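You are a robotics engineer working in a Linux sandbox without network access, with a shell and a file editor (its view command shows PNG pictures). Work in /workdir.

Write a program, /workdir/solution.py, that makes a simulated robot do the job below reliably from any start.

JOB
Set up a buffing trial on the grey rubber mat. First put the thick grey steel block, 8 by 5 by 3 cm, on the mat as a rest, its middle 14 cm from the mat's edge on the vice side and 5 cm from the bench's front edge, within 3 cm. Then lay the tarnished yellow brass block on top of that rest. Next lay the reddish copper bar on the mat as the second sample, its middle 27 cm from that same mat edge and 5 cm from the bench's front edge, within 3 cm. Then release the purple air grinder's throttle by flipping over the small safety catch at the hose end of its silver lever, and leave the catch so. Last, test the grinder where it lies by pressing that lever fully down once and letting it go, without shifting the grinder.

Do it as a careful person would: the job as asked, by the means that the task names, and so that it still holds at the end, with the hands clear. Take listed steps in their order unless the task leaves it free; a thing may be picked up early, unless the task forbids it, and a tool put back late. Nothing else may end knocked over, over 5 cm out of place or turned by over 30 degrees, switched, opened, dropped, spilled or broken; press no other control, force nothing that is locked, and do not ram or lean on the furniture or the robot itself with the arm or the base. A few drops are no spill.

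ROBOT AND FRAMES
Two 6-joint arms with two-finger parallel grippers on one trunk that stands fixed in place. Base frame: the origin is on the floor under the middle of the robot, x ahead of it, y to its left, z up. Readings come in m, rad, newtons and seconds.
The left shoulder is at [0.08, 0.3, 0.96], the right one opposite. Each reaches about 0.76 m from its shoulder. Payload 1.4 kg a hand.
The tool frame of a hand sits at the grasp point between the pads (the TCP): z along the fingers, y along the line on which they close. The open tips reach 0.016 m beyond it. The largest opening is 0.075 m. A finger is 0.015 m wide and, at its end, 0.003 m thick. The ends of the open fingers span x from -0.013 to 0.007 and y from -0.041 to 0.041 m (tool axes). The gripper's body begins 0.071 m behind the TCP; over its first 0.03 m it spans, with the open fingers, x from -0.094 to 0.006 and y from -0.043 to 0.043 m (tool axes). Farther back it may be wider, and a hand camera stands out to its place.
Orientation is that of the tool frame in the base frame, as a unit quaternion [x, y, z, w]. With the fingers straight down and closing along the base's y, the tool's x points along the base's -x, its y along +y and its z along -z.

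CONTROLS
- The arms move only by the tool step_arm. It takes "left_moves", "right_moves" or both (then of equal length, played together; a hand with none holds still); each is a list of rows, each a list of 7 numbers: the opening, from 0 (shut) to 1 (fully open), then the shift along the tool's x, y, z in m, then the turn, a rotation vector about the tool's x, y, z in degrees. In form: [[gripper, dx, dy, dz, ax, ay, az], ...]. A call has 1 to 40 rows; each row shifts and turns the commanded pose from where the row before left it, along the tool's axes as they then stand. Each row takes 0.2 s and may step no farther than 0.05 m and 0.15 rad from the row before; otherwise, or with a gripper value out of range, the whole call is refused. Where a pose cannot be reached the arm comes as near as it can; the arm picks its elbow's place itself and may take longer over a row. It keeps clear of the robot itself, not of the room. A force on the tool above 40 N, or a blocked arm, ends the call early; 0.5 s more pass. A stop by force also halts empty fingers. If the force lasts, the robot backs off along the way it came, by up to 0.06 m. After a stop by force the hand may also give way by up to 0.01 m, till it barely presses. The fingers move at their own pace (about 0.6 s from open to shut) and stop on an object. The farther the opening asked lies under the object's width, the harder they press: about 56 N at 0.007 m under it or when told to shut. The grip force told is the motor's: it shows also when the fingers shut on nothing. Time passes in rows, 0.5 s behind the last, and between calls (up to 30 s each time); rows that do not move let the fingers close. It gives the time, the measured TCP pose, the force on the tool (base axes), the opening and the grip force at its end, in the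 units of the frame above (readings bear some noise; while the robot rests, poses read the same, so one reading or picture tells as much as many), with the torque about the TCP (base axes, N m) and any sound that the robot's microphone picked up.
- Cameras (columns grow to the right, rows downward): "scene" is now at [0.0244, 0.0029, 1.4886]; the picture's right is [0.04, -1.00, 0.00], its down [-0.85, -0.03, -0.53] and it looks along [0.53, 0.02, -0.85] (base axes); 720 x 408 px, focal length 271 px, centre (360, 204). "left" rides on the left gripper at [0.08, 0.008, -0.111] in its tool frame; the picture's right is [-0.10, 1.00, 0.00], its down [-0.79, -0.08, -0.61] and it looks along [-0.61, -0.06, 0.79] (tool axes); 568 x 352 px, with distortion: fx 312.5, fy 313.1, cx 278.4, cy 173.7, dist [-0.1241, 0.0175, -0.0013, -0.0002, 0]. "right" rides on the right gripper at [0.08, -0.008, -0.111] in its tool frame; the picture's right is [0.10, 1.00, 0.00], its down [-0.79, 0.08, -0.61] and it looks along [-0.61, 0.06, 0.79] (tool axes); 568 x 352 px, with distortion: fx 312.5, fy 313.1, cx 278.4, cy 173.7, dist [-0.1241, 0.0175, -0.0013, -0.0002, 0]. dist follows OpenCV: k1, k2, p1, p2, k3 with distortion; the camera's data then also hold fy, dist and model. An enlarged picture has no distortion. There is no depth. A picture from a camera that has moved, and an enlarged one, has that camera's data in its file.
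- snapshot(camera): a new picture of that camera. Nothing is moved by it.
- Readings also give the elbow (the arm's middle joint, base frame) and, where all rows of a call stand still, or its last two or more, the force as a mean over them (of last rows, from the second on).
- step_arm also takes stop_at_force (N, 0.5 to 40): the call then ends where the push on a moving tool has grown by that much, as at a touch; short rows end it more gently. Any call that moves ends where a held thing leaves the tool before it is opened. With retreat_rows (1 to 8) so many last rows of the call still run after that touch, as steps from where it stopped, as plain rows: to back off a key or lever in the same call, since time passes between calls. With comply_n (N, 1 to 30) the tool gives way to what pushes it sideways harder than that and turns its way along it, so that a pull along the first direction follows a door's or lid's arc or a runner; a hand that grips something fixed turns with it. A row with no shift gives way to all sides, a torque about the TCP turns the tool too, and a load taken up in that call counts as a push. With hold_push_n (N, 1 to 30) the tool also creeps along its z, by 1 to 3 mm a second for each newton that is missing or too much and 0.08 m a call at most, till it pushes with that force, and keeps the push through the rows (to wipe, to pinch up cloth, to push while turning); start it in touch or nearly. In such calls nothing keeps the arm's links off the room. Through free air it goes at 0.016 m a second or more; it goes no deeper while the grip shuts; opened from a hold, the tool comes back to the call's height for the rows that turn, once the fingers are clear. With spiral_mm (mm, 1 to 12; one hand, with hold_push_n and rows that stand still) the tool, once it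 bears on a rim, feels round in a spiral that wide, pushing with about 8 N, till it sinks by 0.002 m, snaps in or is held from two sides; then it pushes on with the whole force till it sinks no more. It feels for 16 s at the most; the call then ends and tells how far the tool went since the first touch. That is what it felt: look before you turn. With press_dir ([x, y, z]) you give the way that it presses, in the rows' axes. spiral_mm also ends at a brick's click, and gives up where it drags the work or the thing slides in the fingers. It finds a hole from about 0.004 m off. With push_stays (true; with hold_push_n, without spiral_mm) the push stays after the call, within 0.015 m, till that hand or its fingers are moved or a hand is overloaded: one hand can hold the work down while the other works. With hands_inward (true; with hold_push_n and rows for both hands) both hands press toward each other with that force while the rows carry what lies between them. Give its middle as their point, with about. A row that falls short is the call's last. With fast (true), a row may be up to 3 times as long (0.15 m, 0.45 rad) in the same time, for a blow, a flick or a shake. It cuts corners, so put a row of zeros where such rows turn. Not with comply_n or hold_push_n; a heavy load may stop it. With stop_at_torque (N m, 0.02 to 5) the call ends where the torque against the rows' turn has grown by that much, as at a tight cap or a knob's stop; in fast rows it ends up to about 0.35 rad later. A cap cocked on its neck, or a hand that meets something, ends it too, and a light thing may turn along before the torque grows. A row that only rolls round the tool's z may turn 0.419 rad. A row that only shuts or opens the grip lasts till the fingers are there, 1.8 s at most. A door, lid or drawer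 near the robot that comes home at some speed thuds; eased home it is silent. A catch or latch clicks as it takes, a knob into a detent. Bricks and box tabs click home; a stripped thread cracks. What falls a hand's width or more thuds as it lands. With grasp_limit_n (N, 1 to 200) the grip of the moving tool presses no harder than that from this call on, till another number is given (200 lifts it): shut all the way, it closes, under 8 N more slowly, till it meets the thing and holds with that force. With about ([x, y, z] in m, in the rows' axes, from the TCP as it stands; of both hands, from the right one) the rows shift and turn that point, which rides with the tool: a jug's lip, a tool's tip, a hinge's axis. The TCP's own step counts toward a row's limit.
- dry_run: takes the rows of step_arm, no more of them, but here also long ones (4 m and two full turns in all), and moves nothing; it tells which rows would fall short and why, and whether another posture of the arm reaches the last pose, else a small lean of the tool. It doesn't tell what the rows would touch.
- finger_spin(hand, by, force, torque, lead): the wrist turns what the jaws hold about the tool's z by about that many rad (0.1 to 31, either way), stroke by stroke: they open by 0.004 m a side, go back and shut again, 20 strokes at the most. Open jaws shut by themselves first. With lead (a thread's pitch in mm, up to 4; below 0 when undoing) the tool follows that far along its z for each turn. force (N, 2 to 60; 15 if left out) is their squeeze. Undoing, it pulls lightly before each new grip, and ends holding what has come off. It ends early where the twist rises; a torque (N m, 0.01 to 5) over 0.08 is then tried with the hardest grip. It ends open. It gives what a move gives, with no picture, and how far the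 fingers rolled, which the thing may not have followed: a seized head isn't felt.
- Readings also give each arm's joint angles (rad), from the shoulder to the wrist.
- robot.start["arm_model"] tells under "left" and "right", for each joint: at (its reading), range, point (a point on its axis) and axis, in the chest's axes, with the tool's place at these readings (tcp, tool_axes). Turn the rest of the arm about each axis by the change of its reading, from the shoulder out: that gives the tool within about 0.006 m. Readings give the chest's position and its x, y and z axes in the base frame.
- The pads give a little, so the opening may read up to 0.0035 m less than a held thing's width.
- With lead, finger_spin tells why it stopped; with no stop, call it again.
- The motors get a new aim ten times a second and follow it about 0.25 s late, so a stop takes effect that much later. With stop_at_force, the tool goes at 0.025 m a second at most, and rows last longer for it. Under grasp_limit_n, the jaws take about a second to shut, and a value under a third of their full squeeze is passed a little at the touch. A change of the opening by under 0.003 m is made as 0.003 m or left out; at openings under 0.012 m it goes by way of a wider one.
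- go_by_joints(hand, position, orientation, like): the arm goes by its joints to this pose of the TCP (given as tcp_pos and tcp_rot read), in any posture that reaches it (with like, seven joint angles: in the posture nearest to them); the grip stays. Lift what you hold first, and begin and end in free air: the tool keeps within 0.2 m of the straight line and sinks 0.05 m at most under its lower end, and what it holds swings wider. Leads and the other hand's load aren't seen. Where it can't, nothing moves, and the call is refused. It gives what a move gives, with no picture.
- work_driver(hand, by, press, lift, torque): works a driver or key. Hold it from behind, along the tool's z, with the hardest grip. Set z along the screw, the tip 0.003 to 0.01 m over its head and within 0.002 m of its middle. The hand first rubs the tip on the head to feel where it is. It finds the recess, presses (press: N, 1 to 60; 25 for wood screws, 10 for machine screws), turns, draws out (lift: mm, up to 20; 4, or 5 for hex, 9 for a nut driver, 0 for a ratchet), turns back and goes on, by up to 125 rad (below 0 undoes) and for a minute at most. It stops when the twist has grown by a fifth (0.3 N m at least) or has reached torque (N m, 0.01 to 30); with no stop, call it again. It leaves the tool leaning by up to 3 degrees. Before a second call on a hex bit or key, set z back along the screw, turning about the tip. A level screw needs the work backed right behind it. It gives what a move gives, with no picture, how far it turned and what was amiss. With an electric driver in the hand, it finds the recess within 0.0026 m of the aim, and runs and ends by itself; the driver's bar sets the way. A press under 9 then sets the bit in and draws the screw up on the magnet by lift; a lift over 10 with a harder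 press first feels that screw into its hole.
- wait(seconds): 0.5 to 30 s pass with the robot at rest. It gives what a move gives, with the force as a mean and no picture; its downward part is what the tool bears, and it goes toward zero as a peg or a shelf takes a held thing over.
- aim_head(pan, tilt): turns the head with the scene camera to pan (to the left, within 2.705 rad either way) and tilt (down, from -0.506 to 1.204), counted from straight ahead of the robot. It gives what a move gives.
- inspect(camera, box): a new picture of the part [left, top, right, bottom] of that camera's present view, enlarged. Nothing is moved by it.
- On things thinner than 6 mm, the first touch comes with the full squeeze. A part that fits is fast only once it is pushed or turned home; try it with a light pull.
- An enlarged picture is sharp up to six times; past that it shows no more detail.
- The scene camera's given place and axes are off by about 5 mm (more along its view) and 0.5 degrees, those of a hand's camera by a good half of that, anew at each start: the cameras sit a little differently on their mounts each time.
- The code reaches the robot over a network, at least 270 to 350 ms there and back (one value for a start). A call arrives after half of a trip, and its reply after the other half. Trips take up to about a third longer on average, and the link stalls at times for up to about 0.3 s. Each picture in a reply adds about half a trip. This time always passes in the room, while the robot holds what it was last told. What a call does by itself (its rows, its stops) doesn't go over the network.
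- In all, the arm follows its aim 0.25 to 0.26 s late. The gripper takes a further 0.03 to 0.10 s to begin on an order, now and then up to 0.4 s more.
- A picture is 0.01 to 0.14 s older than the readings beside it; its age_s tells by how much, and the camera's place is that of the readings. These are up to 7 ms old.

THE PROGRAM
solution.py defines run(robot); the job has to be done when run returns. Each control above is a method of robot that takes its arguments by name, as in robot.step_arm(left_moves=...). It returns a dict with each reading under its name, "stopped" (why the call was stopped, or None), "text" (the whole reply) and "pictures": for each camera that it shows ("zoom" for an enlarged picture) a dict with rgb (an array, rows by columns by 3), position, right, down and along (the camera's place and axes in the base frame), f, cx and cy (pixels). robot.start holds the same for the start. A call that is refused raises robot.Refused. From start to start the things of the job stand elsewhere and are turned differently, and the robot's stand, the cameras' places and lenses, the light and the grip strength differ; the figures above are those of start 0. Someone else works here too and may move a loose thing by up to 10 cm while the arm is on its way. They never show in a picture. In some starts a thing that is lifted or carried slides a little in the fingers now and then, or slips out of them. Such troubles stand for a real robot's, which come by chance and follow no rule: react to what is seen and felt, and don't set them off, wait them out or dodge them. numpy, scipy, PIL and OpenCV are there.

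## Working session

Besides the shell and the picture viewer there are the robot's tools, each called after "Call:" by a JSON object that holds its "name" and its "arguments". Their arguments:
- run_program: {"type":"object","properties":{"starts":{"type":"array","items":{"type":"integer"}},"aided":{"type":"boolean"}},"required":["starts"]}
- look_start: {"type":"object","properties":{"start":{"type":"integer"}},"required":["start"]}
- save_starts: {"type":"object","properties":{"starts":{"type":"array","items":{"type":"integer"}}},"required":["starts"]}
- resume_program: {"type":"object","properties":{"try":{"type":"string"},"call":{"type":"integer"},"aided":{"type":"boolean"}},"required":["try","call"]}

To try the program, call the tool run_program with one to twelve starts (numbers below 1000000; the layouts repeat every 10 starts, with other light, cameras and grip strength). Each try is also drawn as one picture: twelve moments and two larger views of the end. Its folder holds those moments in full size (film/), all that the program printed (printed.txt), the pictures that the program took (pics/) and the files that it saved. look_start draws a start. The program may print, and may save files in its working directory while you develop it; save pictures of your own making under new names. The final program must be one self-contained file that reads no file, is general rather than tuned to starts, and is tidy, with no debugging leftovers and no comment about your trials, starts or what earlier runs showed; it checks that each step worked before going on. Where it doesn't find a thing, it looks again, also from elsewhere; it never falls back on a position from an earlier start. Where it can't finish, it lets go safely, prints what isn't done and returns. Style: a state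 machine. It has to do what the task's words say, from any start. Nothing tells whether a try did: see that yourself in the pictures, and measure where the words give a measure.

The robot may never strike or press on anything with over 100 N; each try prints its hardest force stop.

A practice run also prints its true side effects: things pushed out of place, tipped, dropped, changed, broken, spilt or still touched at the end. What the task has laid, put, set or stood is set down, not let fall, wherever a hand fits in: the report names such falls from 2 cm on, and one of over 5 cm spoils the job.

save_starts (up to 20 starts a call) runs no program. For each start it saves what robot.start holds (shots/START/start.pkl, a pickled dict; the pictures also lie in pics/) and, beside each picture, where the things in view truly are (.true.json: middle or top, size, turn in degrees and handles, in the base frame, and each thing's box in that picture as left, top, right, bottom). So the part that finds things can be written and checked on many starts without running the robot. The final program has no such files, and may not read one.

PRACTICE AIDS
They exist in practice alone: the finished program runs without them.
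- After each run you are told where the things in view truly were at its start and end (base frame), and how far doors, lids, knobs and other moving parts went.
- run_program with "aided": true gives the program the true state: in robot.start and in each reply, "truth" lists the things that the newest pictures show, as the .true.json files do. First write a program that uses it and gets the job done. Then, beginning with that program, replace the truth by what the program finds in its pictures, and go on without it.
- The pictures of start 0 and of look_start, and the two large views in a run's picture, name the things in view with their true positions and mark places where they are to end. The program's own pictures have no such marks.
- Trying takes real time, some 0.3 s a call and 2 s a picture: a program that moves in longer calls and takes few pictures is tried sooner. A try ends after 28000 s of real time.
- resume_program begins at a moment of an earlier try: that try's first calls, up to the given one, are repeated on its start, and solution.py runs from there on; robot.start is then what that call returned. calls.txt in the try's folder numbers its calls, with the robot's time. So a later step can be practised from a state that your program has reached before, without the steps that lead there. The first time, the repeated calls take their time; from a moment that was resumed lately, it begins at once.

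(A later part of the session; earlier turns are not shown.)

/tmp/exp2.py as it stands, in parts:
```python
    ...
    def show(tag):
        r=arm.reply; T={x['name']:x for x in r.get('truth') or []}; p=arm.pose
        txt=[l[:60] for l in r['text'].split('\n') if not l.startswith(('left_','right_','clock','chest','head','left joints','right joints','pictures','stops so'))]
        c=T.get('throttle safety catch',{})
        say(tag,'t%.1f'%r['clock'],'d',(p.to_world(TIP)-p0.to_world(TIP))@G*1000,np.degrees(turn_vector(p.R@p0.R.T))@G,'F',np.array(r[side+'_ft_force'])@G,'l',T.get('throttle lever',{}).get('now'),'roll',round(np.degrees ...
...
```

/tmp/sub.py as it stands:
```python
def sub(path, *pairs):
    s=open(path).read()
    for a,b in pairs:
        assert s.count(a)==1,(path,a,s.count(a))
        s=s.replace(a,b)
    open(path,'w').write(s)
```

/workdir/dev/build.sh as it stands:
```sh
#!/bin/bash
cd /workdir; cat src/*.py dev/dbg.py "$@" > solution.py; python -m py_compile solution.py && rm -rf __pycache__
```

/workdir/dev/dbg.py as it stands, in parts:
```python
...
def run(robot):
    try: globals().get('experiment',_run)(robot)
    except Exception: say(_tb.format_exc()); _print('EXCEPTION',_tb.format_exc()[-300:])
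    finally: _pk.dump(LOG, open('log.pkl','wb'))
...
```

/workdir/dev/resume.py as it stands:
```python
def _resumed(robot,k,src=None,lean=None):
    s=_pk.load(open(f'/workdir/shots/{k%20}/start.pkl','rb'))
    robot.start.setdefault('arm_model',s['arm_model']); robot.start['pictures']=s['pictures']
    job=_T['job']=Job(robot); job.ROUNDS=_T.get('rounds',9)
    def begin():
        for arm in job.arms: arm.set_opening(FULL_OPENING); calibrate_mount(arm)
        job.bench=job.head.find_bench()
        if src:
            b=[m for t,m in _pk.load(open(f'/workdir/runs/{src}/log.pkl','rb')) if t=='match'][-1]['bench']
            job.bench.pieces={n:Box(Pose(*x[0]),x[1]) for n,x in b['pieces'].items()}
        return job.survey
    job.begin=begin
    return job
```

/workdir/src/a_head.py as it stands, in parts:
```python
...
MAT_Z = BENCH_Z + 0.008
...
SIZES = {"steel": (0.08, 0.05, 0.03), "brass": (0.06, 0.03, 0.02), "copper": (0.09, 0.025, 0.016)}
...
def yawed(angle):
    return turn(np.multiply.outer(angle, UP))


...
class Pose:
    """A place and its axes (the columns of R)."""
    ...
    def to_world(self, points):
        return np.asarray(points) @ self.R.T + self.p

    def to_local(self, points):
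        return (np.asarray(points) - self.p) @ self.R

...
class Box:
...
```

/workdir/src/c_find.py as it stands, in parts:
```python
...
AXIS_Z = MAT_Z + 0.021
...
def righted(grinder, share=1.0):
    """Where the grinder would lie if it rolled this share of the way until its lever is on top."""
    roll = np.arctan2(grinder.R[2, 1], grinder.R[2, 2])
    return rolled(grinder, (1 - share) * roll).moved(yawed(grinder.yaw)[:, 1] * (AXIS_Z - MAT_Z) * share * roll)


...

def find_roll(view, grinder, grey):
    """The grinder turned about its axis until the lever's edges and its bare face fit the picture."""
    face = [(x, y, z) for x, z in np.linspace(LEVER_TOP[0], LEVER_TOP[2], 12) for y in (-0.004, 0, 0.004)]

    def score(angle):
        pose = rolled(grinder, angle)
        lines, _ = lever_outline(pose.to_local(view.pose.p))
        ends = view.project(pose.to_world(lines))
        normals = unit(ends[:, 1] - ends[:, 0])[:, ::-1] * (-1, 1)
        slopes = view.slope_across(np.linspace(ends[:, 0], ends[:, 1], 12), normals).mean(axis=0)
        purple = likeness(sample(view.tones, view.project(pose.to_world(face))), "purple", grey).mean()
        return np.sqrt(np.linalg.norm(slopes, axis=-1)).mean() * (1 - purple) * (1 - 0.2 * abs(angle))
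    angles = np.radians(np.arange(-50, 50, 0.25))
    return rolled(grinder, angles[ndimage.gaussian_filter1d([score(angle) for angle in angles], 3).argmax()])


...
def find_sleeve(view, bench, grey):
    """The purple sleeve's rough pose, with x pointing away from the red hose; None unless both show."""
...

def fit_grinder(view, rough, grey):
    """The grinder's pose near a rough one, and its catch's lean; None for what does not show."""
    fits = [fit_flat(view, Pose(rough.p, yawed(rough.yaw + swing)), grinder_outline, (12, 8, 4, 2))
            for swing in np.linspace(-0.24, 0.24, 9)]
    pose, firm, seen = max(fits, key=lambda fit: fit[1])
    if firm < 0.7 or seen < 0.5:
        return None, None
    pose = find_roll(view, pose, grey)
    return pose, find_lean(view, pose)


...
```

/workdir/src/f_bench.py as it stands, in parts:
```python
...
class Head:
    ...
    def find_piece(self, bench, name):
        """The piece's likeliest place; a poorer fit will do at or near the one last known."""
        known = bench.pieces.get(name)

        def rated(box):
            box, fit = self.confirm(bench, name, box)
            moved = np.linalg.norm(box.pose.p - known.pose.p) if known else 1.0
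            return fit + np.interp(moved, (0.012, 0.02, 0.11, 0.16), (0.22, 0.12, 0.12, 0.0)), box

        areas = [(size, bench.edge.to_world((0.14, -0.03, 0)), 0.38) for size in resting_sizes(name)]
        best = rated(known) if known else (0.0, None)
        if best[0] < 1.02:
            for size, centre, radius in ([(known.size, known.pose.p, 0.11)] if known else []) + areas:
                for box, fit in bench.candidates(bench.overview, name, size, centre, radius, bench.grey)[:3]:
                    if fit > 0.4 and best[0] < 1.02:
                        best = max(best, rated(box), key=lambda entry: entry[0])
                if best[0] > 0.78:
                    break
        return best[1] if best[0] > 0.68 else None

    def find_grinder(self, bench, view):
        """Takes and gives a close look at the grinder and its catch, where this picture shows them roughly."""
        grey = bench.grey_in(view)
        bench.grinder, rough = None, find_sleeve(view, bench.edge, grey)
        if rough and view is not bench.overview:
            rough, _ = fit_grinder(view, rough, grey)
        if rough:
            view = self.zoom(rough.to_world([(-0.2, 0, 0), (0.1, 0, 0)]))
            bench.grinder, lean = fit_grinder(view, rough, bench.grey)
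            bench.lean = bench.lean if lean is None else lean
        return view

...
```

```bash
cd /workdir; grep -n "fit_grinder\|find_roll" dev/dbg.py dev/trace.py src/*.py; PYTHONPATH=/tmp python - <<'E'
from sub import sub
sub('src/c_find.py',
('def find_roll(view, grinder, grey):','def find_roll(view, grinder, grey, likely):'),
('(1 - 0.2 * abs(angle))','(1 - 0.25 * abs(angle - likely))'),
('''def fit_grinder(view, rough, grey):
    """The grinder's pose near a rough one, and its catch's lean; None for what does not show."""
''','''def fit_grinder(view, rough, grey, former=None):
    """The grinder's pose near a rough one, and its catch's lean; None for what does not show.
    If it lies beside its former place, it has most likely rolled there."""
'''),
('''    pose = find_roll(view, pose, grey)
''','''    aside = righted(former).to_local(pose.p)[1] if former else 0.0
    pose = find_roll(view, pose, grey, np.clip(-aside / (AXIS_Z - MAT_Z), -0.7, 0.7))
'''))
sub('src/f_bench.py',
('''        bench.grinder, rough = None, find_sleeve(view, bench.edge, grey)
''','''        former, bench.grinder, rough = bench.grinder, None, find_sleeve(view, bench.edge, grey)
'''),
('fit_grinder(view, rough, bench.grey)','fit_grinder(view, rough, bench.grey, former)'),
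('''        """The piece's likeliest place; a poorer fit will do at or near the one last known."""
''','''        """The piece's likeliest place; a poorer fit will do at or near the one last known,
        and a better one is needed among the clutter at the back."""
'''),
('''            return fit + np.interp(moved, (0.012, 0.02, 0.11, 0.16), (0.22, 0.12, 0.12, 0.0)), box
''','''            doubt = np.interp(bench.edge.to_local(box.pose.p)[0], (0.24, 0.32), (0.0, 0.16))
            return fit + np.interp(moved, (0.012, 0.02, 0.11, 0.16), (0.22, 0.12, 0.12, 0.0)) - doubt, box
'''))
E
cat > /tmp/e1.py <<'E'
def experiment(robot):
    _T['rounds']=5; job=_resumed(robot,103); b0=job.begin
    def begin():
        nxt=b0(); b=job.bench
        for n,(x,y,z,a) in dict(steel=(.0525,-.146,.023,0),brass=(.056,-.15,.048,0),copper=(.049,-.268,.016,67)).items():
            b.pieces[n]=Box(Pose(b.edge.to_world((x,y,z)),yawed(np.radians(a))),np.array(SIZES[n]))
        b.grinder=Pose(b.edge.to_world((.159,-.0893,.029)),yawed(np.radians(78)))
        return nxt
    job.begin=begin; job.run()
E
dev/build.sh dev/trace.py dev/resume.py /tmp/e1.py
```

```text
src/c_find.py:224:def find_roll(view, grinder, grey):
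src/c_find.py:281:def fit_grinder(view, rough, grey):
src/c_find.py:288:    pose = find_roll(view, pose, grey)
src/f_bench.py:239:            rough, _ = fit_grinder(view, rough, grey)
src/f_bench.py:242:            bench.grinder, lean = fit_grinder(view, rough, bench.grey)
```

Call:
{"name": "resume_program", "arguments": {"try": "050_start103", "call": 221, "aided": true}}

```text
start 103: the program ran to its end; ended at 586 s after 75 calls; force stops 0; side effects: none; picture: runs/057_start103/film.png
truly, at the start (base frame, m): rough steel block middle [0.491, 0.155, 0.895], turned 34.0 degrees; rubber bench mat top [0.525, -0.21, 0.888], turned -90.0 degrees; tarnished brass block middle [0.618, 0.163, 0.89], turned 36.0 degrees; tarnished copper bar middle [0.529, 0.266, 0.888], turned 0.0 degrees; throttle lever middle [0.601, -0.049, 0.942], turned to -0.0 degrees (shut 0.0, open 10.0); vice jaw middle [0.418, 0.388, 0.955], slid to -0.0004 (shut -0.036, open 0.07); vice handle middle [0.324, 0.388, 0.933], turned to -39.4 degrees (shut 0.0, open 360.0); vice tommy bar middle [0.321, 0.43, 0.882], slid to -0.0 (shut 0.0, open 0.132); air hose coupler middle [0.58, -0.147, 0.908], turned -12.0 degrees; coupler locking sleeve middle [0.584, -0.126, 0.908], slid to -0.0 (shut 0.0, open 0.005); fine buffing disc middle [0.635, 0.107, 0.909], turned -12.0 degrees; lamp power switch middle [0.429, -0.05, 0.767], turned to 14.0 degrees (shut -14.0, open 14.0); grinder spindle middle [0.631, 0.086, 0.909], turned to 0.0 degrees (shut 0.0, open 360.0); rubber bench mat middle [0.681, -0.294, 0.884], turned -91.0 degrees; air die grinder middle [0.602, -0.043, 0.912], turned -12.0 degrees; steel bushing middle [0.725, 0.088, 0.888], turned -90.0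 degrees
truly, at the end (base frame, m): rough steel block middle [0.497, -0.076, 0.903], turned 0.0 degrees; rubber bench mat top [0.525, -0.21, 0.888], turned -90.0 degrees; tarnished brass block middle [0.501, -0.08, 0.928], turned -1.0 degrees; tarnished copper bar middle [0.494, -0.203, 0.896], turned 67.0 degrees; throttle safety catch middle [0.596, -0.075, 0.944], turned to 64.5 degrees (shut 0.0, open 65.0); throttle lever middle [0.602, -0.049, 0.943], turned to -0.0 degrees (shut 0.0, open 10.0); vice handle middle [0.324, 0.388, 0.933], turned to -39.4 degrees (shut 0.0, open 360.0); vice tommy bar middle [0.321, 0.43, 0.882], slid to -0.0 (shut 0.0, open 0.132); aluminium workpiece middle [0.43, 0.385, 1.023], turned -90.0 degrees; vice jaw middle [0.418, 0.388, 0.955], slid to -0.0004 (shut -0.036, open 0.07)
truly, parts that move: throttle lever turns from 0 (shut) to 10 (open) degrees: -0 at the start, -0 to -0 on the way, -0 at the end; vice jaw slides from -36 (shut) to 70 (open) mm: -0.4 at the start, -0.4 to -0.4 on the way, -0.4 at the end; vice handle turns from 0 (shut) to 360 (open) degrees: -39.4 at the start, -39.4 to -39.4 on the way, -39.4 at the end; vice tommy bar slides from 0 (shut) to 132 (open) mm: -0 at the start, -0 to -0 on the way, -0 at the end; coupler locking sleeve slides from 0 (shut) to 5 (open) mm: -0 at the start, -0 to -0 on the way, -0 at the end; lamp power switch turns from -14 (shut) to 14 (open) degrees: 14 at the start, 14 to 14 on the way, 14 at the end; grinder spindle turns from 0 (shut) to 360 (open) degrees: 0 at the start, -13 to 12502.5 on the way, 12502.5 at the end; throttle safety catch turns from 0 (shut) to 65 (open) degrees: -0 at the start, -0 to 64.5 on the way, 64.5 at the end
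All done.
```

```bash
cd /workdir; cp -r src /tmp/src_bak7; cat /tmp/s1.txt /tmp/s3.txt | wc -l; cat /tmp/s1.txt /tmp/s3.txt | grep -v "^[^<]*<All done.> | [0-9]*s$" | cut -c1-260; dev/build.sh dev/trace.py; tail -3 solution.py
```

```text
52
79 sl [brass>269,48,1] <choose: no safe way was found to move the brass> <choose: no safe way was found to move the brass> <choose: no safe way was found to move the brass> <choose: no safe way was found to move the brass> <choose: no safe way was found to mov
_wrap(None,'plan_touch',lambda r,t,*a: say('TOUCH',r[0].side,Rotation.from_matrix(r[1].R).as_euler('ZXY',degrees=True)))
def experiment(robot):
    job=_T['job']=Job(robot); job.ROUNDS=_T.get("rounds",20); job.run()
```

Call:
{"name": "run_program", "arguments": {"starts": [110,111,112,113,114,115,116,117,118,119], "aided": true}}

```text
start 110: the program ran to its end; ended at 401 s after 180 calls; force stops 0; side effects: none; picture: runs/058_start110/film.png
truly, at the start (base frame, m): rough steel block middle [0.453, 0.228, 0.895], turned -55.0 degrees; rubber bench mat top [0.475, -0.16, 0.888], turned -90.0 degrees; tarnished brass block middle [0.605, 0.217, 0.89], turned 121.0 degrees; tarnished copper bar middle [0.508, 0.307, 0.888], turned 0.0 degrees; throttle lever middle [0.551, 0.001, 0.942], turned to -0.0 degrees (shut 0.0, open 10.0); vice handle middle [0.274, 0.438, 0.933], turned to -39.4 degrees (shut 0.0, open 360.0); vice jaw middle [0.368, 0.438, 0.955], slid to -0.0004 (shut -0.036, open 0.07); vice tommy bar middle [0.271, 0.48, 0.882], slid to -0.0 (shut 0.0, open 0.132); air hose coupler middle [0.53, -0.097, 0.908], turned -12.0 degrees; fine buffing disc middle [0.585, 0.157, 0.909], turned -12.0 degrees; coupler locking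 sleeve middle [0.534, -0.076, 0.908], slid to -0.0 (shut 0.0, open 0.005); grinder spindle middle [0.581, 0.136, 0.909], turned to 0.0 degrees (shut 0.0, open 360.0); rubber bench mat middle [0.631, -0.244, 0.884], turned -91.0 degrees; lamp power switch middle [0.379, 0.0, 0.767], turned to 14.0 degrees (shut -14.0, open 14.0); air die grinder middle [0.552, 0.007, 0.912], turned -12.0 degrees; stainless rag can middle [0.7, 0.34, 0.971], turned -90.0 degrees
truly, at the end (base frame, m): rough steel block middle [0.446, -0.03, 0.903], turned -76.0 degrees; rubber bench mat top [0.475, -0.16, 0.888], turned -90.0 degrees; tarnished brass block middle [0.447, -0.033, 0.928], turned 105.0 degrees; tarnished copper bar middle [0.447, -0.157, 0.896], turned -68.0 degrees; throttle safety catch middle [0.549, -0.025, 0.944], turned to 64.4 degrees (shut 0.0, open 65.0); throttle lever middle [0.554, 0.0, 0.942], turned to -0.0 degrees (shut 0.0, open 10.0); vice handle middle [0.274, 0.438, 0.933], turned to -39.4 degrees (shut 0.0, open 360.0); vice tommy bar middle [0.271, 0.48, 0.882], slid to -0.0 (shut 0.0, open 0.132); aluminium workpiece middle [0.38, 0.435, 1.023], turned -90.0 degrees; vice jaw middle [0.368, 0.438, 0.955], slid to -0.0004 (shut -0.036, open 0.07)
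truly, parts that move: throttle lever turns from 0 (shut) to 10 (open) degrees: -0 at the start, -0 to -0 on the way, -0 at the end; vice handle turns from 0 (shut) to 360 (open) degrees: -39.4 at the start, -39.4 to -39.4 on the way, -39.4 at the end; vice jaw slides from -36 (shut) to 70 (open) mm: -0.4 at the start, -0.4 to -0.4 on the way, -0.4 at the end; vice tommy bar slides from 0 (shut) to 132 (open) mm: -0 at the start, -0 to -0 on the way, -0 at the end; coupler locking sleeve slides from 0 (shut) to 5 (open) mm: -0 at the start, -0 to -0 on the way, -0 at the end; grinder spindle turns from 0 (shut) to 360 (open) degrees: 0 at the start, 0 to 12398.3 on the way, 12398.3 at the end; lamp power switch turns from -14 (shut) to 14 (open) degrees: 14 at the start, 14 to 14 on the way, 14 at the end; throttle safety catch turns from 0 (shut) to 65 (open) degrees: -0 at the start, -0 to 64.4 on the way, 64.4 at the end
All done.

start 111: the program ran to its end; ended at 574 s after 264 calls; force stops 0; side effects: none; picture: runs/058_start111/film.png
truly, at the start (base frame, m): rough steel block middle [0.488, 0.159, 0.895], turned -40.0 degrees; rubber bench mat top [0.525, -0.21, 0.888], turned -90.0 degrees; tarnished brass block middle [0.622, 0.182, 0.89], turned 45.0 degrees; tarnished copper bar middle [0.588, 0.26, 0.888], turned 0.0 degrees; throttle lever middle [0.601, -0.049, 0.942], turned to -0.0 degrees (shut 0.0, open 10.0); vice jaw middle [0.418, 0.388, 0.955], slid to -0.0004 (shut -0.036, open 0.07); vice handle middle [0.324, 0.388, 0.933], turned to -34.5 degrees (shut 0.0, open 360.0); air hose coupler middle [0.58, -0.147, 0.908], turned -12.0 degrees; coupler locking sleeve middle [0.584, -0.126, 0.908], slid to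 -0.0 (shut 0.0, open 0.005); fine buffing disc middle [0.635, 0.107, 0.909], turned -12.0 degrees; lamp power switch middle [0.429, -0.05, 0.767], turned to 14.0 degrees (shut -14.0, open 14.0); grinder spindle middle [0.631, 0.086, 0.909], turned to 0.0 degrees (shut 0.0, open 360.0); rubber bench mat middle [0.681, -0.294, 0.884], turned -91.0 degrees; air die grinder middle [0.602, -0.043, 0.912], turned -12.0 degrees; steel bushing middle [0.725, 0.088, 0.888], turned -90.0 degrees; stainless rag can middle [0.75, 0.29, 0.971], turned -90.0 degrees
truly, at the end (base frame, m): rough steel block middle [0.496, -0.074, 0.903], turned -75.0 degrees; rubber bench mat top [0.525, -0.21, 0.888], turned -90.0 degrees; tarnished brass block middle [0.5, -0.076, 0.928], turned -83.0 degrees; tarnished copper bar middle [0.496, -0.204, 0.896], turned 59.0 degrees; throttle safety catch middle [0.6, -0.075, 0.944], turned to 64.4 degrees (shut 0.0, open 65.0); throttle lever middle [0.604, -0.05, 0.942], turned to -0.0 degrees (shut 0.0, open 10.0); vice handle middle [0.324, 0.388, 0.933], turned to -34.5 degrees (shut 0.0, open 360.0); vice tommy bar middle [0.321, 0.425, 0.878], slid to -0.0 (shut 0.0, open 0.132); aluminium workpiece middle [0.43, 0.385, 1.023], turned -90.0 degrees; vice jaw middle [0.418, 0.388, 0.955], slid to -0.0004 (shut -0.036, open 0.07)
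truly, parts that move: throttle lever turns from 0 (shut) to 10 (open) degrees: -0 at the start, -0 to -0 on the way, -0 at the end; vice jaw slides from -36 (shut) to 70 (open) mm: -0.4 at the start, -0.4 to -0.4 on the way, -0.4 at the end; vice handle turns from 0 (shut) to 360 (open) degrees: -34.5 at the start, -34.5 to -34.5 on the way, -34.5 at the end; coupler locking sleeve slides from 0 (shut) to 5 (open) mm: -0 at the start, -0 to -0 on the way, -0 at the end; lamp power switch turns from -14 (shut) to 14 (open) degrees: 14 at the start, 14 to 14 on the way, 14 at the end; grinder spindle turns from 0 (shut) to 360 (open) degrees: 0 at the start, 0 to 15372.8 on the way, 15372.8 at the end; vice tommy bar slides from 0 (shut) to 132 (open) mm: -0 at the start, -0 to -0 on the way, -0 at the end; throttle safety catch turns from 0 (shut) to 65 (open) degrees: -0 at the start, -0 to 64.4 on the way, 64.4 at the end
All done.

start 112: the program ran to its end; ended at 382 s after 190 calls; force stops 0; side effects: none; picture: runs/058_start112/film.png
truly, at the start (base frame, m): rough steel block middle [0.511, 0.207, 0.895], turned -173.0 degrees; rubber bench mat top [0.525, -0.16, 0.888], turned -90.0 degrees; tarnished brass block middle [0.606, 0.208, 0.89], turned -180.0 degrees; tarnished copper bar middle [0.568, 0.281, 0.888], turned 0.0 degrees; throttle lever middle [0.601, 0.001, 0.942], turned to -0.0 degrees (shut 0.0, open 10.0); vice jaw middle [0.418, 0.438, 0.955], slid to -0.0004 (shut -0.036, open 0.07); vice handle middle [0.324, 0.438, 0.933], turned to -39.4 degrees (shut 0.0, open 360.0); vice tommy bar middle [0.321, 0.48, 0.882], slid to -0.0 (shut 0.0, open 0.132); air hose coupler middle [0.58, -0.097, 0.908],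 turned -12.0 degrees; fine buffing disc middle [0.635, 0.157, 0.909], turned -12.0 degrees; grinder spindle middle [0.631, 0.136, 0.909], turned to 0.0 degrees (shut 0.0, open 360.0); rubber bench mat middle [0.681, -0.244, 0.884], turned -91.0 degrees; coupler locking sleeve middle [0.584, -0.076, 0.908], slid to -0.0 (shut 0.0, open 0.005); lamp power switch middle [0.429, 0.0, 0.767], turned to 14.0 degrees (shut -14.0, open 14.0); air die grinder middle [0.602, 0.007, 0.912], turned -12.0 degrees; stainless rag can middle [0.75, 0.34, 0.971], turned -90.0 degrees
truly, at the end (base frame, m): rough steel block middle [0.501, -0.027, 0.903], turned 105.0 degrees; rubber bench mat top [0.525, -0.16, 0.888], turned -90.0 degrees; tarnished brass block middle [0.502, -0.028, 0.928], turned 105.0 degrees; tarnished copper bar middle [0.499, -0.157, 0.896], turned -60.0 degrees; throttle safety catch middle [0.597, -0.025, 0.944], turned to 65.0 degrees (shut 0.0, open 65.0); throttle lever middle [0.603, 0.0, 0.942], turned to -0.0 degrees (shut 0.0, open 10.0); vice handle middle [0.324, 0.438, 0.933], turned to -39.4 degrees (shut 0.0, open 360.0); vice tommy bar middle [0.321, 0.48, 0.882], slid to -0.0 (shut 0.0, open 0.132); aluminium workpiece middle [0.43, 0.435, 1.023], turned -90.0 degrees; vice jaw middle [0.418, 0.438, 0.955], slid to -0.0004 (shut -0.036, open 0.07)
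truly, parts that move: throttle lever turns from 0 (shut) to 10 (open) degrees: -0 at the start, -0 to -0 on the way, -0 at the end; vice jaw slides from -36 (shut) to 70 (open) mm: -0.4 at the start, -0.4 to -0.4 on the way, -0.4 at the end; vice handle turns from 0 (shut) to 360 (open) degrees: -39.4 at the start, -39.4 to -39.4 on the way, -39.4 at the end; vice tommy bar slides from 0 (shut) to 132 (open) mm: -0 at the start, -0 to -0 on the way, -0 at the end; grinder spindle turns from 0 (shut) to 360 (open) degrees: 0 at the start, 0 to 14581.9 on the way, 14581.9 at the end; coupler locking sleeve slides from 0 (shut) to 5 (open) mm: -0 at the start, -0 to -0 on the way, -0 at the end; lamp power switch turns from -14 (shut) to 14 (open) degrees: 14 at the start, 14 to 14 on the way, 14 at the end; throttle safety catch turns from 0 (shut) to 65 (open) degrees: -0 at the start, -0 to 65 on the way, 65 at the end
All done.

start 113: the program ran to its end; ended at 551 s after 238 calls; force stops 0; side effects: none; picture: runs/058_start113/film.png
truly, at the start (base frame, m): rough steel block middle [0.491, 0.155, 0.895], turned 34.0 degrees; rubber bench mat top [0.525, -0.21, 0.888], turned -90.0 degrees; tarnished brass block middle [0.618, 0.163, 0.89], turned 36.0 degrees; tarnished copper bar middle [0.529, 0.266, 0.888], turned 0.0 degrees; throttle lever middle [0.601, -0.049, 0.942], turned to -0.0 degrees (shut 0.0, open 10.0); vice jaw middle [0.418, 0.388, 0.955], slid to -0.0004 (shut -0.036, open 0.07); vice handle middle [0.324, 0.388, 0.933], turned to -39.4 degrees (shut 0.0, open 360.0); vice tommy bar middle [0.321, 0.43, 0.882], slid to -0.0 (shut 0.0, open 0.132); air hose coupler middle [0.58, -0.147, 0.908], turned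 -12.0 degrees; coupler locking sleeve middle [0.584, -0.126, 0.908], slid to -0.0 (shut 0.0, open 0.005); fine buffing disc middle [0.635, 0.107, 0.909], turned -12.0 degrees; grinder spindle middle [0.631, 0.086, 0.909], turned to 0.0 degrees (shut 0.0, open 360.0); lamp power switch middle [0.429, -0.05, 0.767], turned to 14.0 degrees (shut -14.0, open 14.0); rubber bench mat middle [0.681, -0.294, 0.884], turned -91.0 degrees; air die grinder middle [0.602, -0.043, 0.912], turned -12.0 degrees; steel bushing middle [0.725, 0.088, 0.888], turned -90.0 degrees
truly, at the end (base frame, m): rough steel block middle [0.499, -0.078, 0.903], turned -83.0 degrees; rubber bench mat top [0.525, -0.21, 0.888], turned -90.0 degrees; tarnished brass block middle [0.499, -0.082, 0.928], turned -77.0 degrees; tarnished copper bar middle [0.5, -0.204, 0.896], turned 67.0 degrees; throttle safety catch middle [0.596, -0.074, 0.944], turned to 64.3 degrees (shut 0.0, open 65.0); throttle lever middle [0.602, -0.049, 0.943], turned to -0.0 degrees (shut 0.0, open 10.0); vice handle middle [0.324, 0.388, 0.933], turned to -39.4 degrees (shut 0.0, open 360.0); vice tommy bar middle [0.321, 0.43, 0.882], slid to -0.0 (shut 0.0, open 0.132); aluminium workpiece middle [0.43, 0.385, 1.023], turned -90.0 degrees; vice jaw middle [0.418, 0.388, 0.955], slid to -0.0004 (shut -0.036, open 0.07)
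truly, parts that move: throttle lever turns from 0 (shut) to 10 (open) degrees: -0 at the start, -0 to -0 on the way, -0 at the end; vice jaw slides from -36 (shut) to 70 (open) mm: -0.4 at the start, -0.4 to -0.4 on the way, -0.4 at the end; vice handle turns from 0 (shut) to 360 (open) degrees: -39.4 at the start, -39.4 to -39.4 on the way, -39.4 at the end; vice tommy bar slides from 0 (shut) to 132 (open) mm: -0 at the start, -0 to -0 on the way, -0 at the end; coupler locking sleeve slides from 0 (shut) to 5 (open) mm: -0 at the start, -0 to -0 on the way, -0 at the end; grinder spindle turns from 0 (shut) to 360 (open) degrees: 0 at the start, 0 to 14162.7 on the way, 14162.7 at the end; lamp power switch turns from -14 (shut) to 14 (open) degrees: 14 at the start, 14 to 14 on the way, 14 at the end; throttle safety catch turns from 0 (shut) to 65 (open) degrees: -0 at the start, -0 to 64.3 on the way, 64.3 at the end
reach: the hand's picture does not match the bench
All done.

start 114: the program ran to its end; ended at 365 s after 167 calls; force stops 0; side effects: none; picture: runs/058_start114/film.png
truly, at the start (base frame, m): rough steel block middle [0.424, 0.205, 0.895], turned 96.0 degrees; rubber bench mat top [0.475, -0.16, 0.888], turned -90.0 degrees; tarnished brass block middle [0.519, 0.216, 0.89], turned -33.0 degrees; tarnished copper bar middle [0.544, 0.318, 0.888], turned 0.0 degrees; throttle lever middle [0.551, 0.001, 0.942], turned to -0.0 degrees (shut 0.0, open 10.0); vice handle middle [0.274, 0.438, 0.933], turned to -39.4 degrees (shut 0.0, open 360.0); vice jaw middle [0.368, 0.438, 0.955], slid to -0.0004 (shut -0.036, open 0.07); vice tommy bar middle [0.271, 0.48, 0.882], slid to -0.0 (shut 0.0, open 0.132);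 air hose coupler middle [0.53, -0.097, 0.908], turned -12.0 degrees; fine buffing disc middle [0.585, 0.157, 0.909], turned -12.0 degrees; coupler locking sleeve middle [0.534, -0.076, 0.908], slid to -0.0 (shut 0.0, open 0.005); grinder spindle middle [0.581, 0.136, 0.909], turned to 0.0 degrees (shut 0.0, open 360.0); rubber bench mat middle [0.631, -0.244, 0.884], turned -91.0 degrees; lamp power switch middle [0.379, 0.0, 0.767], turned to 14.0 degrees (shut -14.0, open 14.0); air die grinder middle [0.552, 0.007, 0.912], turned -12.0 degrees; stainless rag can middle [0.7, 0.34, 0.971], turned -90.0 degrees
truly, at the end (base frame, m): rough steel block middle [0.446, -0.019, 0.903], turned -74.0 degrees; rubber bench mat top [0.475, -0.16, 0.888], turned -90.0 degrees; tarnished brass block middle [0.446, -0.021, 0.928], turned -73.0 degrees; tarnished copper bar middle [0.447, -0.153, 0.896], turned -67.0 degrees; throttle safety catch middle [0.547, -0.025, 0.944], turned to 64.3 degrees (shut 0.0, open 65.0); throttle lever middle [0.552, 0.001, 0.943], turned to -0.0 degrees (shut 0.0, open 10.0); vice handle middle [0.274, 0.438, 0.933], turned to -39.4 degrees (shut 0.0, open 360.0); vice tommy bar middle [0.271, 0.48, 0.882], slid to -0.0 (shut 0.0, open 0.132); aluminium workpiece middle [0.38, 0.435, 1.023], turned -90.0 degrees; vice jaw middle [0.368, 0.438, 0.955], slid to -0.0004 (shut -0.036, open 0.07)
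truly, parts that move: throttle lever turns from 0 (shut) to 10 (open) degrees: -0 at the start, -0 to -0 on the way, -0 at the end; vice handle turns from 0 (shut) to 360 (open) degrees: -39.4 at the start, -39.4 to -39.4 on the way, -39.4 at the end; vice jaw slides from -36 (shut) to 70 (open) mm: -0.4 at the start, -0.4 to -0.4 on the way, -0.4 at the end; vice tommy bar slides from 0 (shut) to 132 (open) mm: -0 at the start, -0 to -0 on the way, -0 at the end; coupler locking sleeve slides from 0 (shut) to 5 (open) mm: -0 at the start, -0 to -0 on the way, -0 at the end; grinder spindle turns from 0 (shut) to 360 (open) degrees: 0 at the start, 0 to 16340.5 on the way, 16340.5 at the end; lamp power switch turns from -14 (shut) to 14 (open) degrees: 14 at the start, 14 to 14 on the way, 14 at the end; throttle safety catch turns from 0 (shut) to 65 (open) degrees: -0 at the start, -0 to 64.3 on the way, 64.3 at the end
All done.

start 115: the program ran to its end; ended at 603 s after 292 calls; force stops 0; side effects: none; picture: runs/058_start115/film.png
truly, at the start (base frame, m): rough steel block middle [0.54, 0.121, 0.895], turned -142.0 degrees; rubber bench mat top [0.575, -0.26, 0.888], turned -90.0 degrees; tarnished brass block middle [0.645, 0.107, 0.89], turned -25.0 degrees; tarnished copper bar middle [0.578, 0.218, 0.888], turned 0.0 degrees; throttle safety catch middle [0.643, -0.137, 0.948], turned to -0.0 degrees (shut 0.0, open 65.0); throttle lever middle [0.651, -0.099, 0.942], turned to -0.0 degrees (shut 0.0, open 10.0); vice handle middle [0.374, 0.338, 0.933], turned to -39.4 degrees (shut 0.0, open 360.0); vice tommy bar middle [0.371, 0.38, 0.882], slid to -0.0 (shut 0.0, open 0.132); lamp power switch middle [0.479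, -0.1, 0.767], turned to 14.0 degrees (shut -14.0, open 14.0); air hose coupler middle [0.63, -0.197, 0.908], turned -12.0 degrees; coupler locking sleeve middle [0.634, -0.176, 0.908], slid to -0.0 (shut 0.0, open 0.005); vice jaw middle [0.468, 0.338, 0.955], slid to -0.0004 (shut -0.036, open 0.07); aluminium workpiece middle [0.48, 0.335, 1.023], turned -90.0 degrees; rubber bench mat middle [0.731, -0.344, 0.884], turned -91.0 degrees; air die grinder middle [0.652, -0.093, 0.912], turned -12.0 degrees; grinder spindle middle [0.681, 0.036, 0.909], turned to 0.0 degrees (shut 0.0, open 360.0)
truly, at the end (base frame, m): rough steel block middle [0.545, -0.128, 0.903], turned -106.0 degrees; rubber bench mat top [0.575, -0.26, 0.888], turned -90.0 degrees; tarnished brass block middle [0.546, -0.132, 0.928], turned 67.0 degrees; tarnished copper bar middle [0.547, -0.256, 0.896], turned 60.0 degrees; throttle safety catch middle [0.65, -0.125, 0.944], turned to 64.3 degrees (shut 0.0, open 65.0); throttle lever middle [0.655, -0.1, 0.943], turned to -0.0 degrees (shut 0.0, open 10.0); vice handle middle [0.374, 0.338, 0.933], turned to -39.4 degrees (shut 0.0, open 360.0); vice tommy bar middle [0.371, 0.38, 0.882], slid to -0.0 (shut 0.0, open 0.132); aluminium workpiece middle [0.48, 0.335, 1.023], turned -90.0 degrees; vice jaw middle [0.468, 0.338, 0.955], slid to -0.0004 (shut -0.036, open 0.07)
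truly, parts that move: throttle safety catch turns from 0 (shut) to 65 (open) degrees: -0 at the start, -0 to 64.3 on the way, 64.3 at the end; throttle lever turns from 0 (shut) to 10 (open) degrees: -0 at the start, -0 to -0 on the way, -0 at the end; vice handle turns from 0 (shut) to 360 (open) degrees: -39.4 at the start, -39.4 to -39.4 on the way, -39.4 at the end; vice tommy bar slides from 0 (shut) to 132 (open) mm: -0 at the start, -0 to -0 on the way, -0 at the end; lamp power switch turns from -14 (shut) to 14 (open) degrees: 14 at the start, 14 to 14 on the way, 14 at the end; coupler locking sleeve slides from 0 (shut) to 5 (open) mm: -0 at the start, -0 to -0 on the way, -0 at the end; vice jaw slides from -36 (shut) to 70 (open) mm: -0.4 at the start, -0.4 to -0.4 on the way, -0.4 at the end; grinder spindle turns from 0 (shut) to 360 (open) degrees: 0 at the start, 0 to 13183.2 on the way, 13183.2 at the end
grip: the steel is not in the hand
All done.

start 116: the program ran to its end; ended at 533 s after 247 calls; force stops 0; side effects: none; picture: runs/058_start116/film.png
truly, at the start (base frame, m): rough steel block middle [0.498, 0.153, 0.895], turned -85.0 degrees; rubber bench mat top [0.525, -0.21, 0.888], turned -90.0 degrees; tarnished brass block middle [0.582, 0.153, 0.89], turned -8.0 degrees; throttle lever middle [0.601, -0.049, 0.942], turned to -0.0 degrees (shut 0.0, open 10.0); vice jaw middle [0.418, 0.388, 0.955], slid to -0.0004 (shut -0.036, open 0.07); air hose coupler middle [0.58, -0.147, 0.908], turned -12.0 degrees; coupler locking sleeve middle [0.584, -0.126, 0.908], slid to -0.0 (shut 0.0, open 0.005); fine buffing disc middle [0.635, 0.107, 0.909], turned -12.0 degrees; lamp power switch middle [0.429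, -0.05, 0.767], turned to 14.0 degrees (shut -14.0, open 14.0); grinder spindle middle [0.631, 0.086, 0.909], turned to 0.0 degrees (shut 0.0, open 360.0); rubber bench mat middle [0.681, -0.294, 0.884], turned -91.0 degrees; air die grinder middle [0.602, -0.043, 0.912], turned -12.0 degrees; steel bushing middle [0.725, 0.088, 0.888], turned -90.0 degrees; stainless rag can middle [0.75, 0.29, 0.971], turned -90.0 degrees; broad file middle [0.785, -0.407, 0.896], turned -88.0 degrees; drilled steel strap middle [0.771, 0.133, 0.881], turned -129.0 degrees
truly, at the end (base frame, m): rough steel block middle [0.504, -0.071, 0.903], turned 82.0 degrees; rubber bench mat top [0.525, -0.21, 0.888], turned -90.0 degrees; tarnished brass block middle [0.506, -0.074, 0.928], turned -82.0 degrees; tarnished copper bar middle [0.499, -0.201, 0.896], turned -67.0 degrees; throttle safety catch middle [0.603, -0.077, 0.944], turned to 64.5 degrees (shut 0.0, open 65.0); throttle lever middle [0.608, -0.052, 0.943], turned to -0.0 degrees (shut 0.0, open 10.0); vice handle middle [0.324, 0.388, 0.933], turned to -39.4 degrees (shut 0.0, open 360.0); vice tommy bar middle [0.321, 0.43, 0.882], slid to -0.0 (shut 0.0, open 0.132); aluminium workpiece middle [0.43, 0.385, 1.023], turned -90.0 degrees; vice jaw middle [0.418, 0.388, 0.955], slid to -0.0004 (shut -0.036, open 0.07)
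truly, parts that move: throttle lever turns from 0 (shut) to 10 (open) degrees: -0 at the start, -0 to -0 on the way, -0 at the end; vice jaw slides from -36 (shut) to 70 (open) mm: -0.4 at the start, -0.4 to -0.4 on the way, -0.4 at the end; coupler locking sleeve slides from 0 (shut) to 5 (open) mm: -0 at the start, -0 to -0 on the way, -0 at the end; lamp power switch turns from -14 (shut) to 14 (open) degrees: 14 at the start, 14 to 14 on the way, 14 at the end; grinder spindle turns from 0 (shut) to 360 (open) degrees: 0 at the start, -0.1 to 13769.5 on the way, 13769.5 at the end; vice handle turns from 0 (shut) to 360 (open) degrees: -39.4 at the start, -39.4 to -39.4 on the way, -39.4 at the end; vice tommy bar slides from 0 (shut) to 132 (open) mm: -0 at the start, -0 to -0 on the way, -0 at the end; throttle safety catch turns from 0 (shut) to 65 (open) degrees: -0 at the start, -0 to 64.5 on the way, 64.5 at the end
reach: the copper is no longer where it was
All done.

start 117: the program ran to its end; ended at 368 s after 171 calls; force stops 0; side effects: none; picture: runs/058_start117/film.png
truly, at the start (base frame, m): rough steel block middle [0.452, 0.2, 0.895], turned -15.0 degrees; rubber bench mat top [0.475, -0.16, 0.888], turned -90.0 degrees; tarnished brass block middle [0.562, 0.218, 0.89], turned 98.0 degrees; tarnished copper bar middle [0.486, 0.315, 0.888], turned 0.0 degrees; throttle lever middle [0.551, 0.001, 0.942], turned to -0.0 degrees (shut 0.0, open 10.0); vice handle middle [0.274, 0.438, 0.933], turned to -39.4 degrees (shut 0.0, open 360.0); vice jaw middle [0.368, 0.438, 0.955], slid to -0.0004 (shut -0.036, open 0.07); vice tommy bar middle [0.271, 0.48, 0.882], slid to -0.0 (shut 0.0, open 0.132); air hose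 coupler middle [0.53, -0.097, 0.908], turned -12.0 degrees; fine buffing disc middle [0.585, 0.157, 0.909], turned -12.0 degrees; grinder spindle middle [0.581, 0.136, 0.909], turned to 0.0 degrees (shut 0.0, open 360.0); coupler locking sleeve middle [0.534, -0.076, 0.908], slid to -0.0 (shut 0.0, open 0.005); rubber bench mat middle [0.631, -0.244, 0.884], turned -91.0 degrees; lamp power switch middle [0.379, 0.0, 0.767], turned to 14.0 degrees (shut -14.0, open 14.0); air die grinder middle [0.552, 0.007, 0.912], turned -12.0 degrees; stainless rag can middle [0.7, 0.34, 0.971], turned -90.0 degrees
truly, at the end (base frame, m): rough steel block middle [0.451, -0.024, 0.903], turned -83.0 degrees; rubber bench mat top [0.475, -0.16, 0.888], turned -90.0 degrees; tarnished brass block middle [0.45, -0.023, 0.928], turned 120.0 degrees; tarnished copper bar middle [0.449, -0.153, 0.896], turned -66.0 degrees; throttle safety catch middle [0.551, -0.026, 0.944], turned to 64.3 degrees (shut 0.0, open 65.0); throttle lever middle [0.555, 0.0, 0.942], turned to -0.0 degrees (shut 0.0, open 10.0); vice handle middle [0.274, 0.438, 0.933], turned to -39.4 degrees (shut 0.0, open 360.0); vice tommy bar middle [0.271, 0.48, 0.882], slid to -0.0 (shut 0.0, open 0.132); aluminium workpiece middle [0.38, 0.435, 1.023], turned -90.0 degrees; vice jaw middle [0.368, 0.438, 0.955], slid to -0.0004 (shut -0.036, open 0.07)
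truly, parts that move: throttle lever turns from 0 (shut) to 10 (open) degrees: -0 at the start, -0 to -0 on the way, -0 at the end; vice handle turns from 0 (shut) to 360 (open) degrees: -39.4 at the start, -39.4 to -39.4 on the way, -39.4 at the end; vice jaw slides from -36 (shut) to 70 (open) mm: -0.4 at the start, -0.4 to -0.4 on the way, -0.4 at the end; vice tommy bar slides from 0 (shut) to 132 (open) mm: -0 at the start, -0 to -0 on the way, -0 at the end; grinder spindle turns from 0 (shut) to 360 (open) degrees: 0 at the start, 0 to 15553.7 on the way, 15553.7 at the end; coupler locking sleeve slides from 0 (shut) to 5 (open) mm: -0 at the start, -0 to -0 on the way, -0 at the end; lamp power switch turns from -14 (shut) to 14 (open) degrees: 14 at the start, 14 to 14 on the way, 14 at the end; throttle safety catch turns from 0 (shut) to 65 (open) degrees: -0 at the start, -0 to 64.4 on the way, 64.3 at the end
All done.

start 118: the program ran to its end; ended at 375 s after 180 calls; force stops 0; side effects: none; picture: runs/058_start118/film.png
truly, at the start (base frame, m): rough steel block middle [0.49, 0.217, 0.895], turned -100.0 degrees; rubber bench mat top [0.525, -0.16, 0.888], turned -90.0 degrees; tarnished brass block middle [0.587, 0.221, 0.89], turned -116.0 degrees; tarnished copper bar middle [0.618, 0.291, 0.888], turned 0.0 degrees; throttle lever middle [0.601, 0.001, 0.942], turned to -0.0 degrees (shut 0.0, open 10.0); vice jaw middle [0.418, 0.438, 0.955], slid to -0.0004 (shut -0.036, open 0.07); vice handle middle [0.324, 0.438, 0.933], turned to -39.4 degrees (shut 0.0, open 360.0); vice tommy bar middle [0.321, 0.48, 0.882], slid to -0.0 (shut 0.0, open 0.132); aluminium workpiece middle [0.43, 0.435, 1.023],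 turned -90.0 degrees; air hose coupler middle [0.58, -0.097, 0.908], turned -12.0 degrees; fine buffing disc middle [0.635, 0.157, 0.909], turned -12.0 degrees; grinder spindle middle [0.631, 0.136, 0.909], turned to 0.0 degrees (shut 0.0, open 360.0); rubber bench mat middle [0.681, -0.244, 0.884], turned -91.0 degrees; coupler locking sleeve middle [0.584, -0.076, 0.908], slid to -0.0 (shut 0.0, open 0.005); lamp power switch middle [0.429, 0.0, 0.767], turned to 14.0 degrees (shut -14.0, open 14.0); air die grinder middle [0.602, 0.007, 0.912], turned -12.0 degrees
truly, at the end (base frame, m): rough steel block middle [0.5, -0.025, 0.903], turned 98.0 degrees; rubber bench mat top [0.525, -0.16, 0.888], turned -90.0 degrees; tarnished brass block middle [0.502, -0.026, 0.928], turned -97.0 degrees; tarnished copper bar middle [0.504, -0.154, 0.896], turned -60.0 degrees; throttle safety catch middle [0.587, -0.022, 0.944], turned to 64.4 degrees (shut 0.0, open 65.0); throttle lever middle [0.595, 0.003, 0.943], turned to -0.0 degrees (shut 0.0, open 10.0); vice handle middle [0.324, 0.438, 0.933], turned to -39.4 degrees (shut 0.0, open 360.0); vice tommy bar middle [0.321, 0.48, 0.882], slid to -0.0 (shut 0.0, open 0.132); aluminium workpiece middle [0.43, 0.435, 1.023], turned -90.0 degrees; vice jaw middle [0.418, 0.438, 0.955], slid to -0.0004 (shut -0.036, open 0.07)
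truly, parts that move: throttle lever turns from 0 (shut) to 10 (open) degrees: -0 at the start, -0 to -0 on the way, -0 at the end; vice jaw slides from -36 (shut) to 70 (open) mm: -0.4 at the start, -0.4 to -0.4 on the way, -0.4 at the end; vice handle turns from 0 (shut) to 360 (open) degrees: -39.4 at the start, -39.4 to -39.4 on the way, -39.4 at the end; vice tommy bar slides from 0 (shut) to 132 (open) mm: -0 at the start, -0 to -0 on the way, -0 at the end; grinder spindle turns from 0 (shut) to 360 (open) degrees: 0 at the start, 0 to 14198.3 on the way, 14198.3 at the end; coupler locking sleeve slides from 0 (shut) to 5 (open) mm: -0 at the start, -0 to -0 on the way, -0 at the end; lamp power switch turns from -14 (shut) to 14 (open) degrees: 14 at the start, 14 to 14 on the way, 14 at the end; throttle safety catch turns from 0 (shut) to 65 (open) degrees: -0 at the start, -0 to 64.5 on the way, 64.4 at the end
All done.

start 119: the program ran to its end; ended at 1134 s after 437 calls; force stops 0; side effects: none; picture: runs/058_start119/film.png
truly, at the start (base frame, m): rough steel block middle [0.486, 0.148, 0.895], turned 71.0 degrees; rubber bench mat top [0.525, -0.21, 0.888], turned -90.0 degrees; tarnished brass block middle [0.638, 0.162, 0.89], turned -15.0 degrees; throttle lever middle [0.601, -0.049, 0.942], turned to -0.0 degrees (shut 0.0, open 10.0); vice jaw middle [0.418, 0.388, 0.955], slid to -0.0004 (shut -0.036, open 0.07); vice handle middle [0.324, 0.388, 0.933], turned to -39.4 degrees (shut 0.0, open 360.0); vice tommy bar middle [0.321, 0.43, 0.882], slid to -0.0 (shut 0.0, open 0.132); air hose coupler middle [0.58, -0.147, 0.908], turned -12.0 degrees; coupler locking sleeve middle [0.584, -0.126, 0.908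], slid to -0.0 (shut 0.0, open 0.005); fine buffing disc middle [0.635, 0.107, 0.909], turned -12.0 degrees; grinder spindle middle [0.631, 0.086, 0.909], turned to 0.0 degrees (shut 0.0, open 360.0); lamp power switch middle [0.429, -0.05, 0.767], turned to 14.0 degrees (shut -14.0, open 14.0); rubber bench mat middle [0.681, -0.294, 0.884], turned -91.0 degrees; air die grinder middle [0.602, -0.043, 0.912], turned -12.0 degrees; steel bushing middle [0.725, 0.088, 0.888], turned -90.0 degrees; stainless rag can middle [0.75, 0.29, 0.971], turned -90.0 degrees
truly, at the end (base frame, m): rough steel block middle [0.503, -0.074, 0.903], turned -81.0 degrees; rubber bench mat top [0.525, -0.21, 0.888], turned -90.0 degrees; tarnished brass block middle [0.503, -0.076, 0.928], turned -71.0 degrees; tarnished copper bar middle [0.502, -0.202, 0.896], turned 67.0 degrees; throttle safety catch middle [0.599, -0.076, 0.944], turned to 64.5 degrees (shut 0.0, open 65.0); throttle lever middle [0.603, -0.05, 0.943], turned to -0.0 degrees (shut 0.0, open 10.0); vice handle middle [0.324, 0.388, 0.933], turned to -39.4 degrees (shut 0.0, open 360.0); vice tommy bar middle [0.321, 0.43, 0.882], slid to -0.0 (shut 0.0, open 0.132); aluminium workpiece middle [0.43, 0.385, 1.023], turned -90.0 degrees; vice jaw middle [0.418, 0.388, 0.955], slid to -0.0004 (shut -0.036, open 0.07)
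truly, parts that move: throttle lever turns from 0 (shut) to 10 (open) degrees: -0 at the start, -0 to -0 on the way, -0 at the end; vice jaw slides from -36 (shut) to 70 (open) mm: -0.4 at the start, -0.4 to -0.4 on the way, -0.4 at the end; vice handle turns from 0 (shut) to 360 (open) degrees: -39.4 at the start, -39.4 to -39.4 on the way, -39.4 at the end; vice tommy bar slides from 0 (shut) to 132 (open) mm: -0 at the start, -0 to -0 on the way, -0 at the end; coupler locking sleeve slides from 0 (shut) to 5 (open) mm: -0 at the start, -0 to -0 on the way, -0 at the end; grinder spindle turns from 0 (shut) to 360 (open) degrees: 0 at the start, -0.2 to 0 on the way, -0.2 at the end; lamp power switch turns from -14 (shut) to 14 (open) degrees: 14 at the start, 14 to 14 on the way, 14 at the end; throttle safety catch turns from 0 (shut) to 65 (open) degrees: -0 at the start, -0 to 64.5 on the way, 64.5 at the end
solution.py:1678: RuntimeWarning: invalid value encountered in subtract
  table = varied(cost, 2 * retries) + costs - costs.min()
reach: the brass is no longer where it was
reach: the brass is no longer where it was
reach: the brass is no longer where it was
reach: the brass is no longer where it was
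reach: the brass is no longer where it was
reach: the brass is no longer where it was
reach: the brass is no longer where it was
reach: the brass is no longer where it was
reach: the brass is no longer where it was
reach: the brass is no longer where it was
reach: the brass is no longer where it was
reach: the brass is no longer where it was
reach: the brass is no longer where it was
reach: the brass is no longer where it was
reach: the brass is no longer where it was
Not done: steel, brass, lever
```

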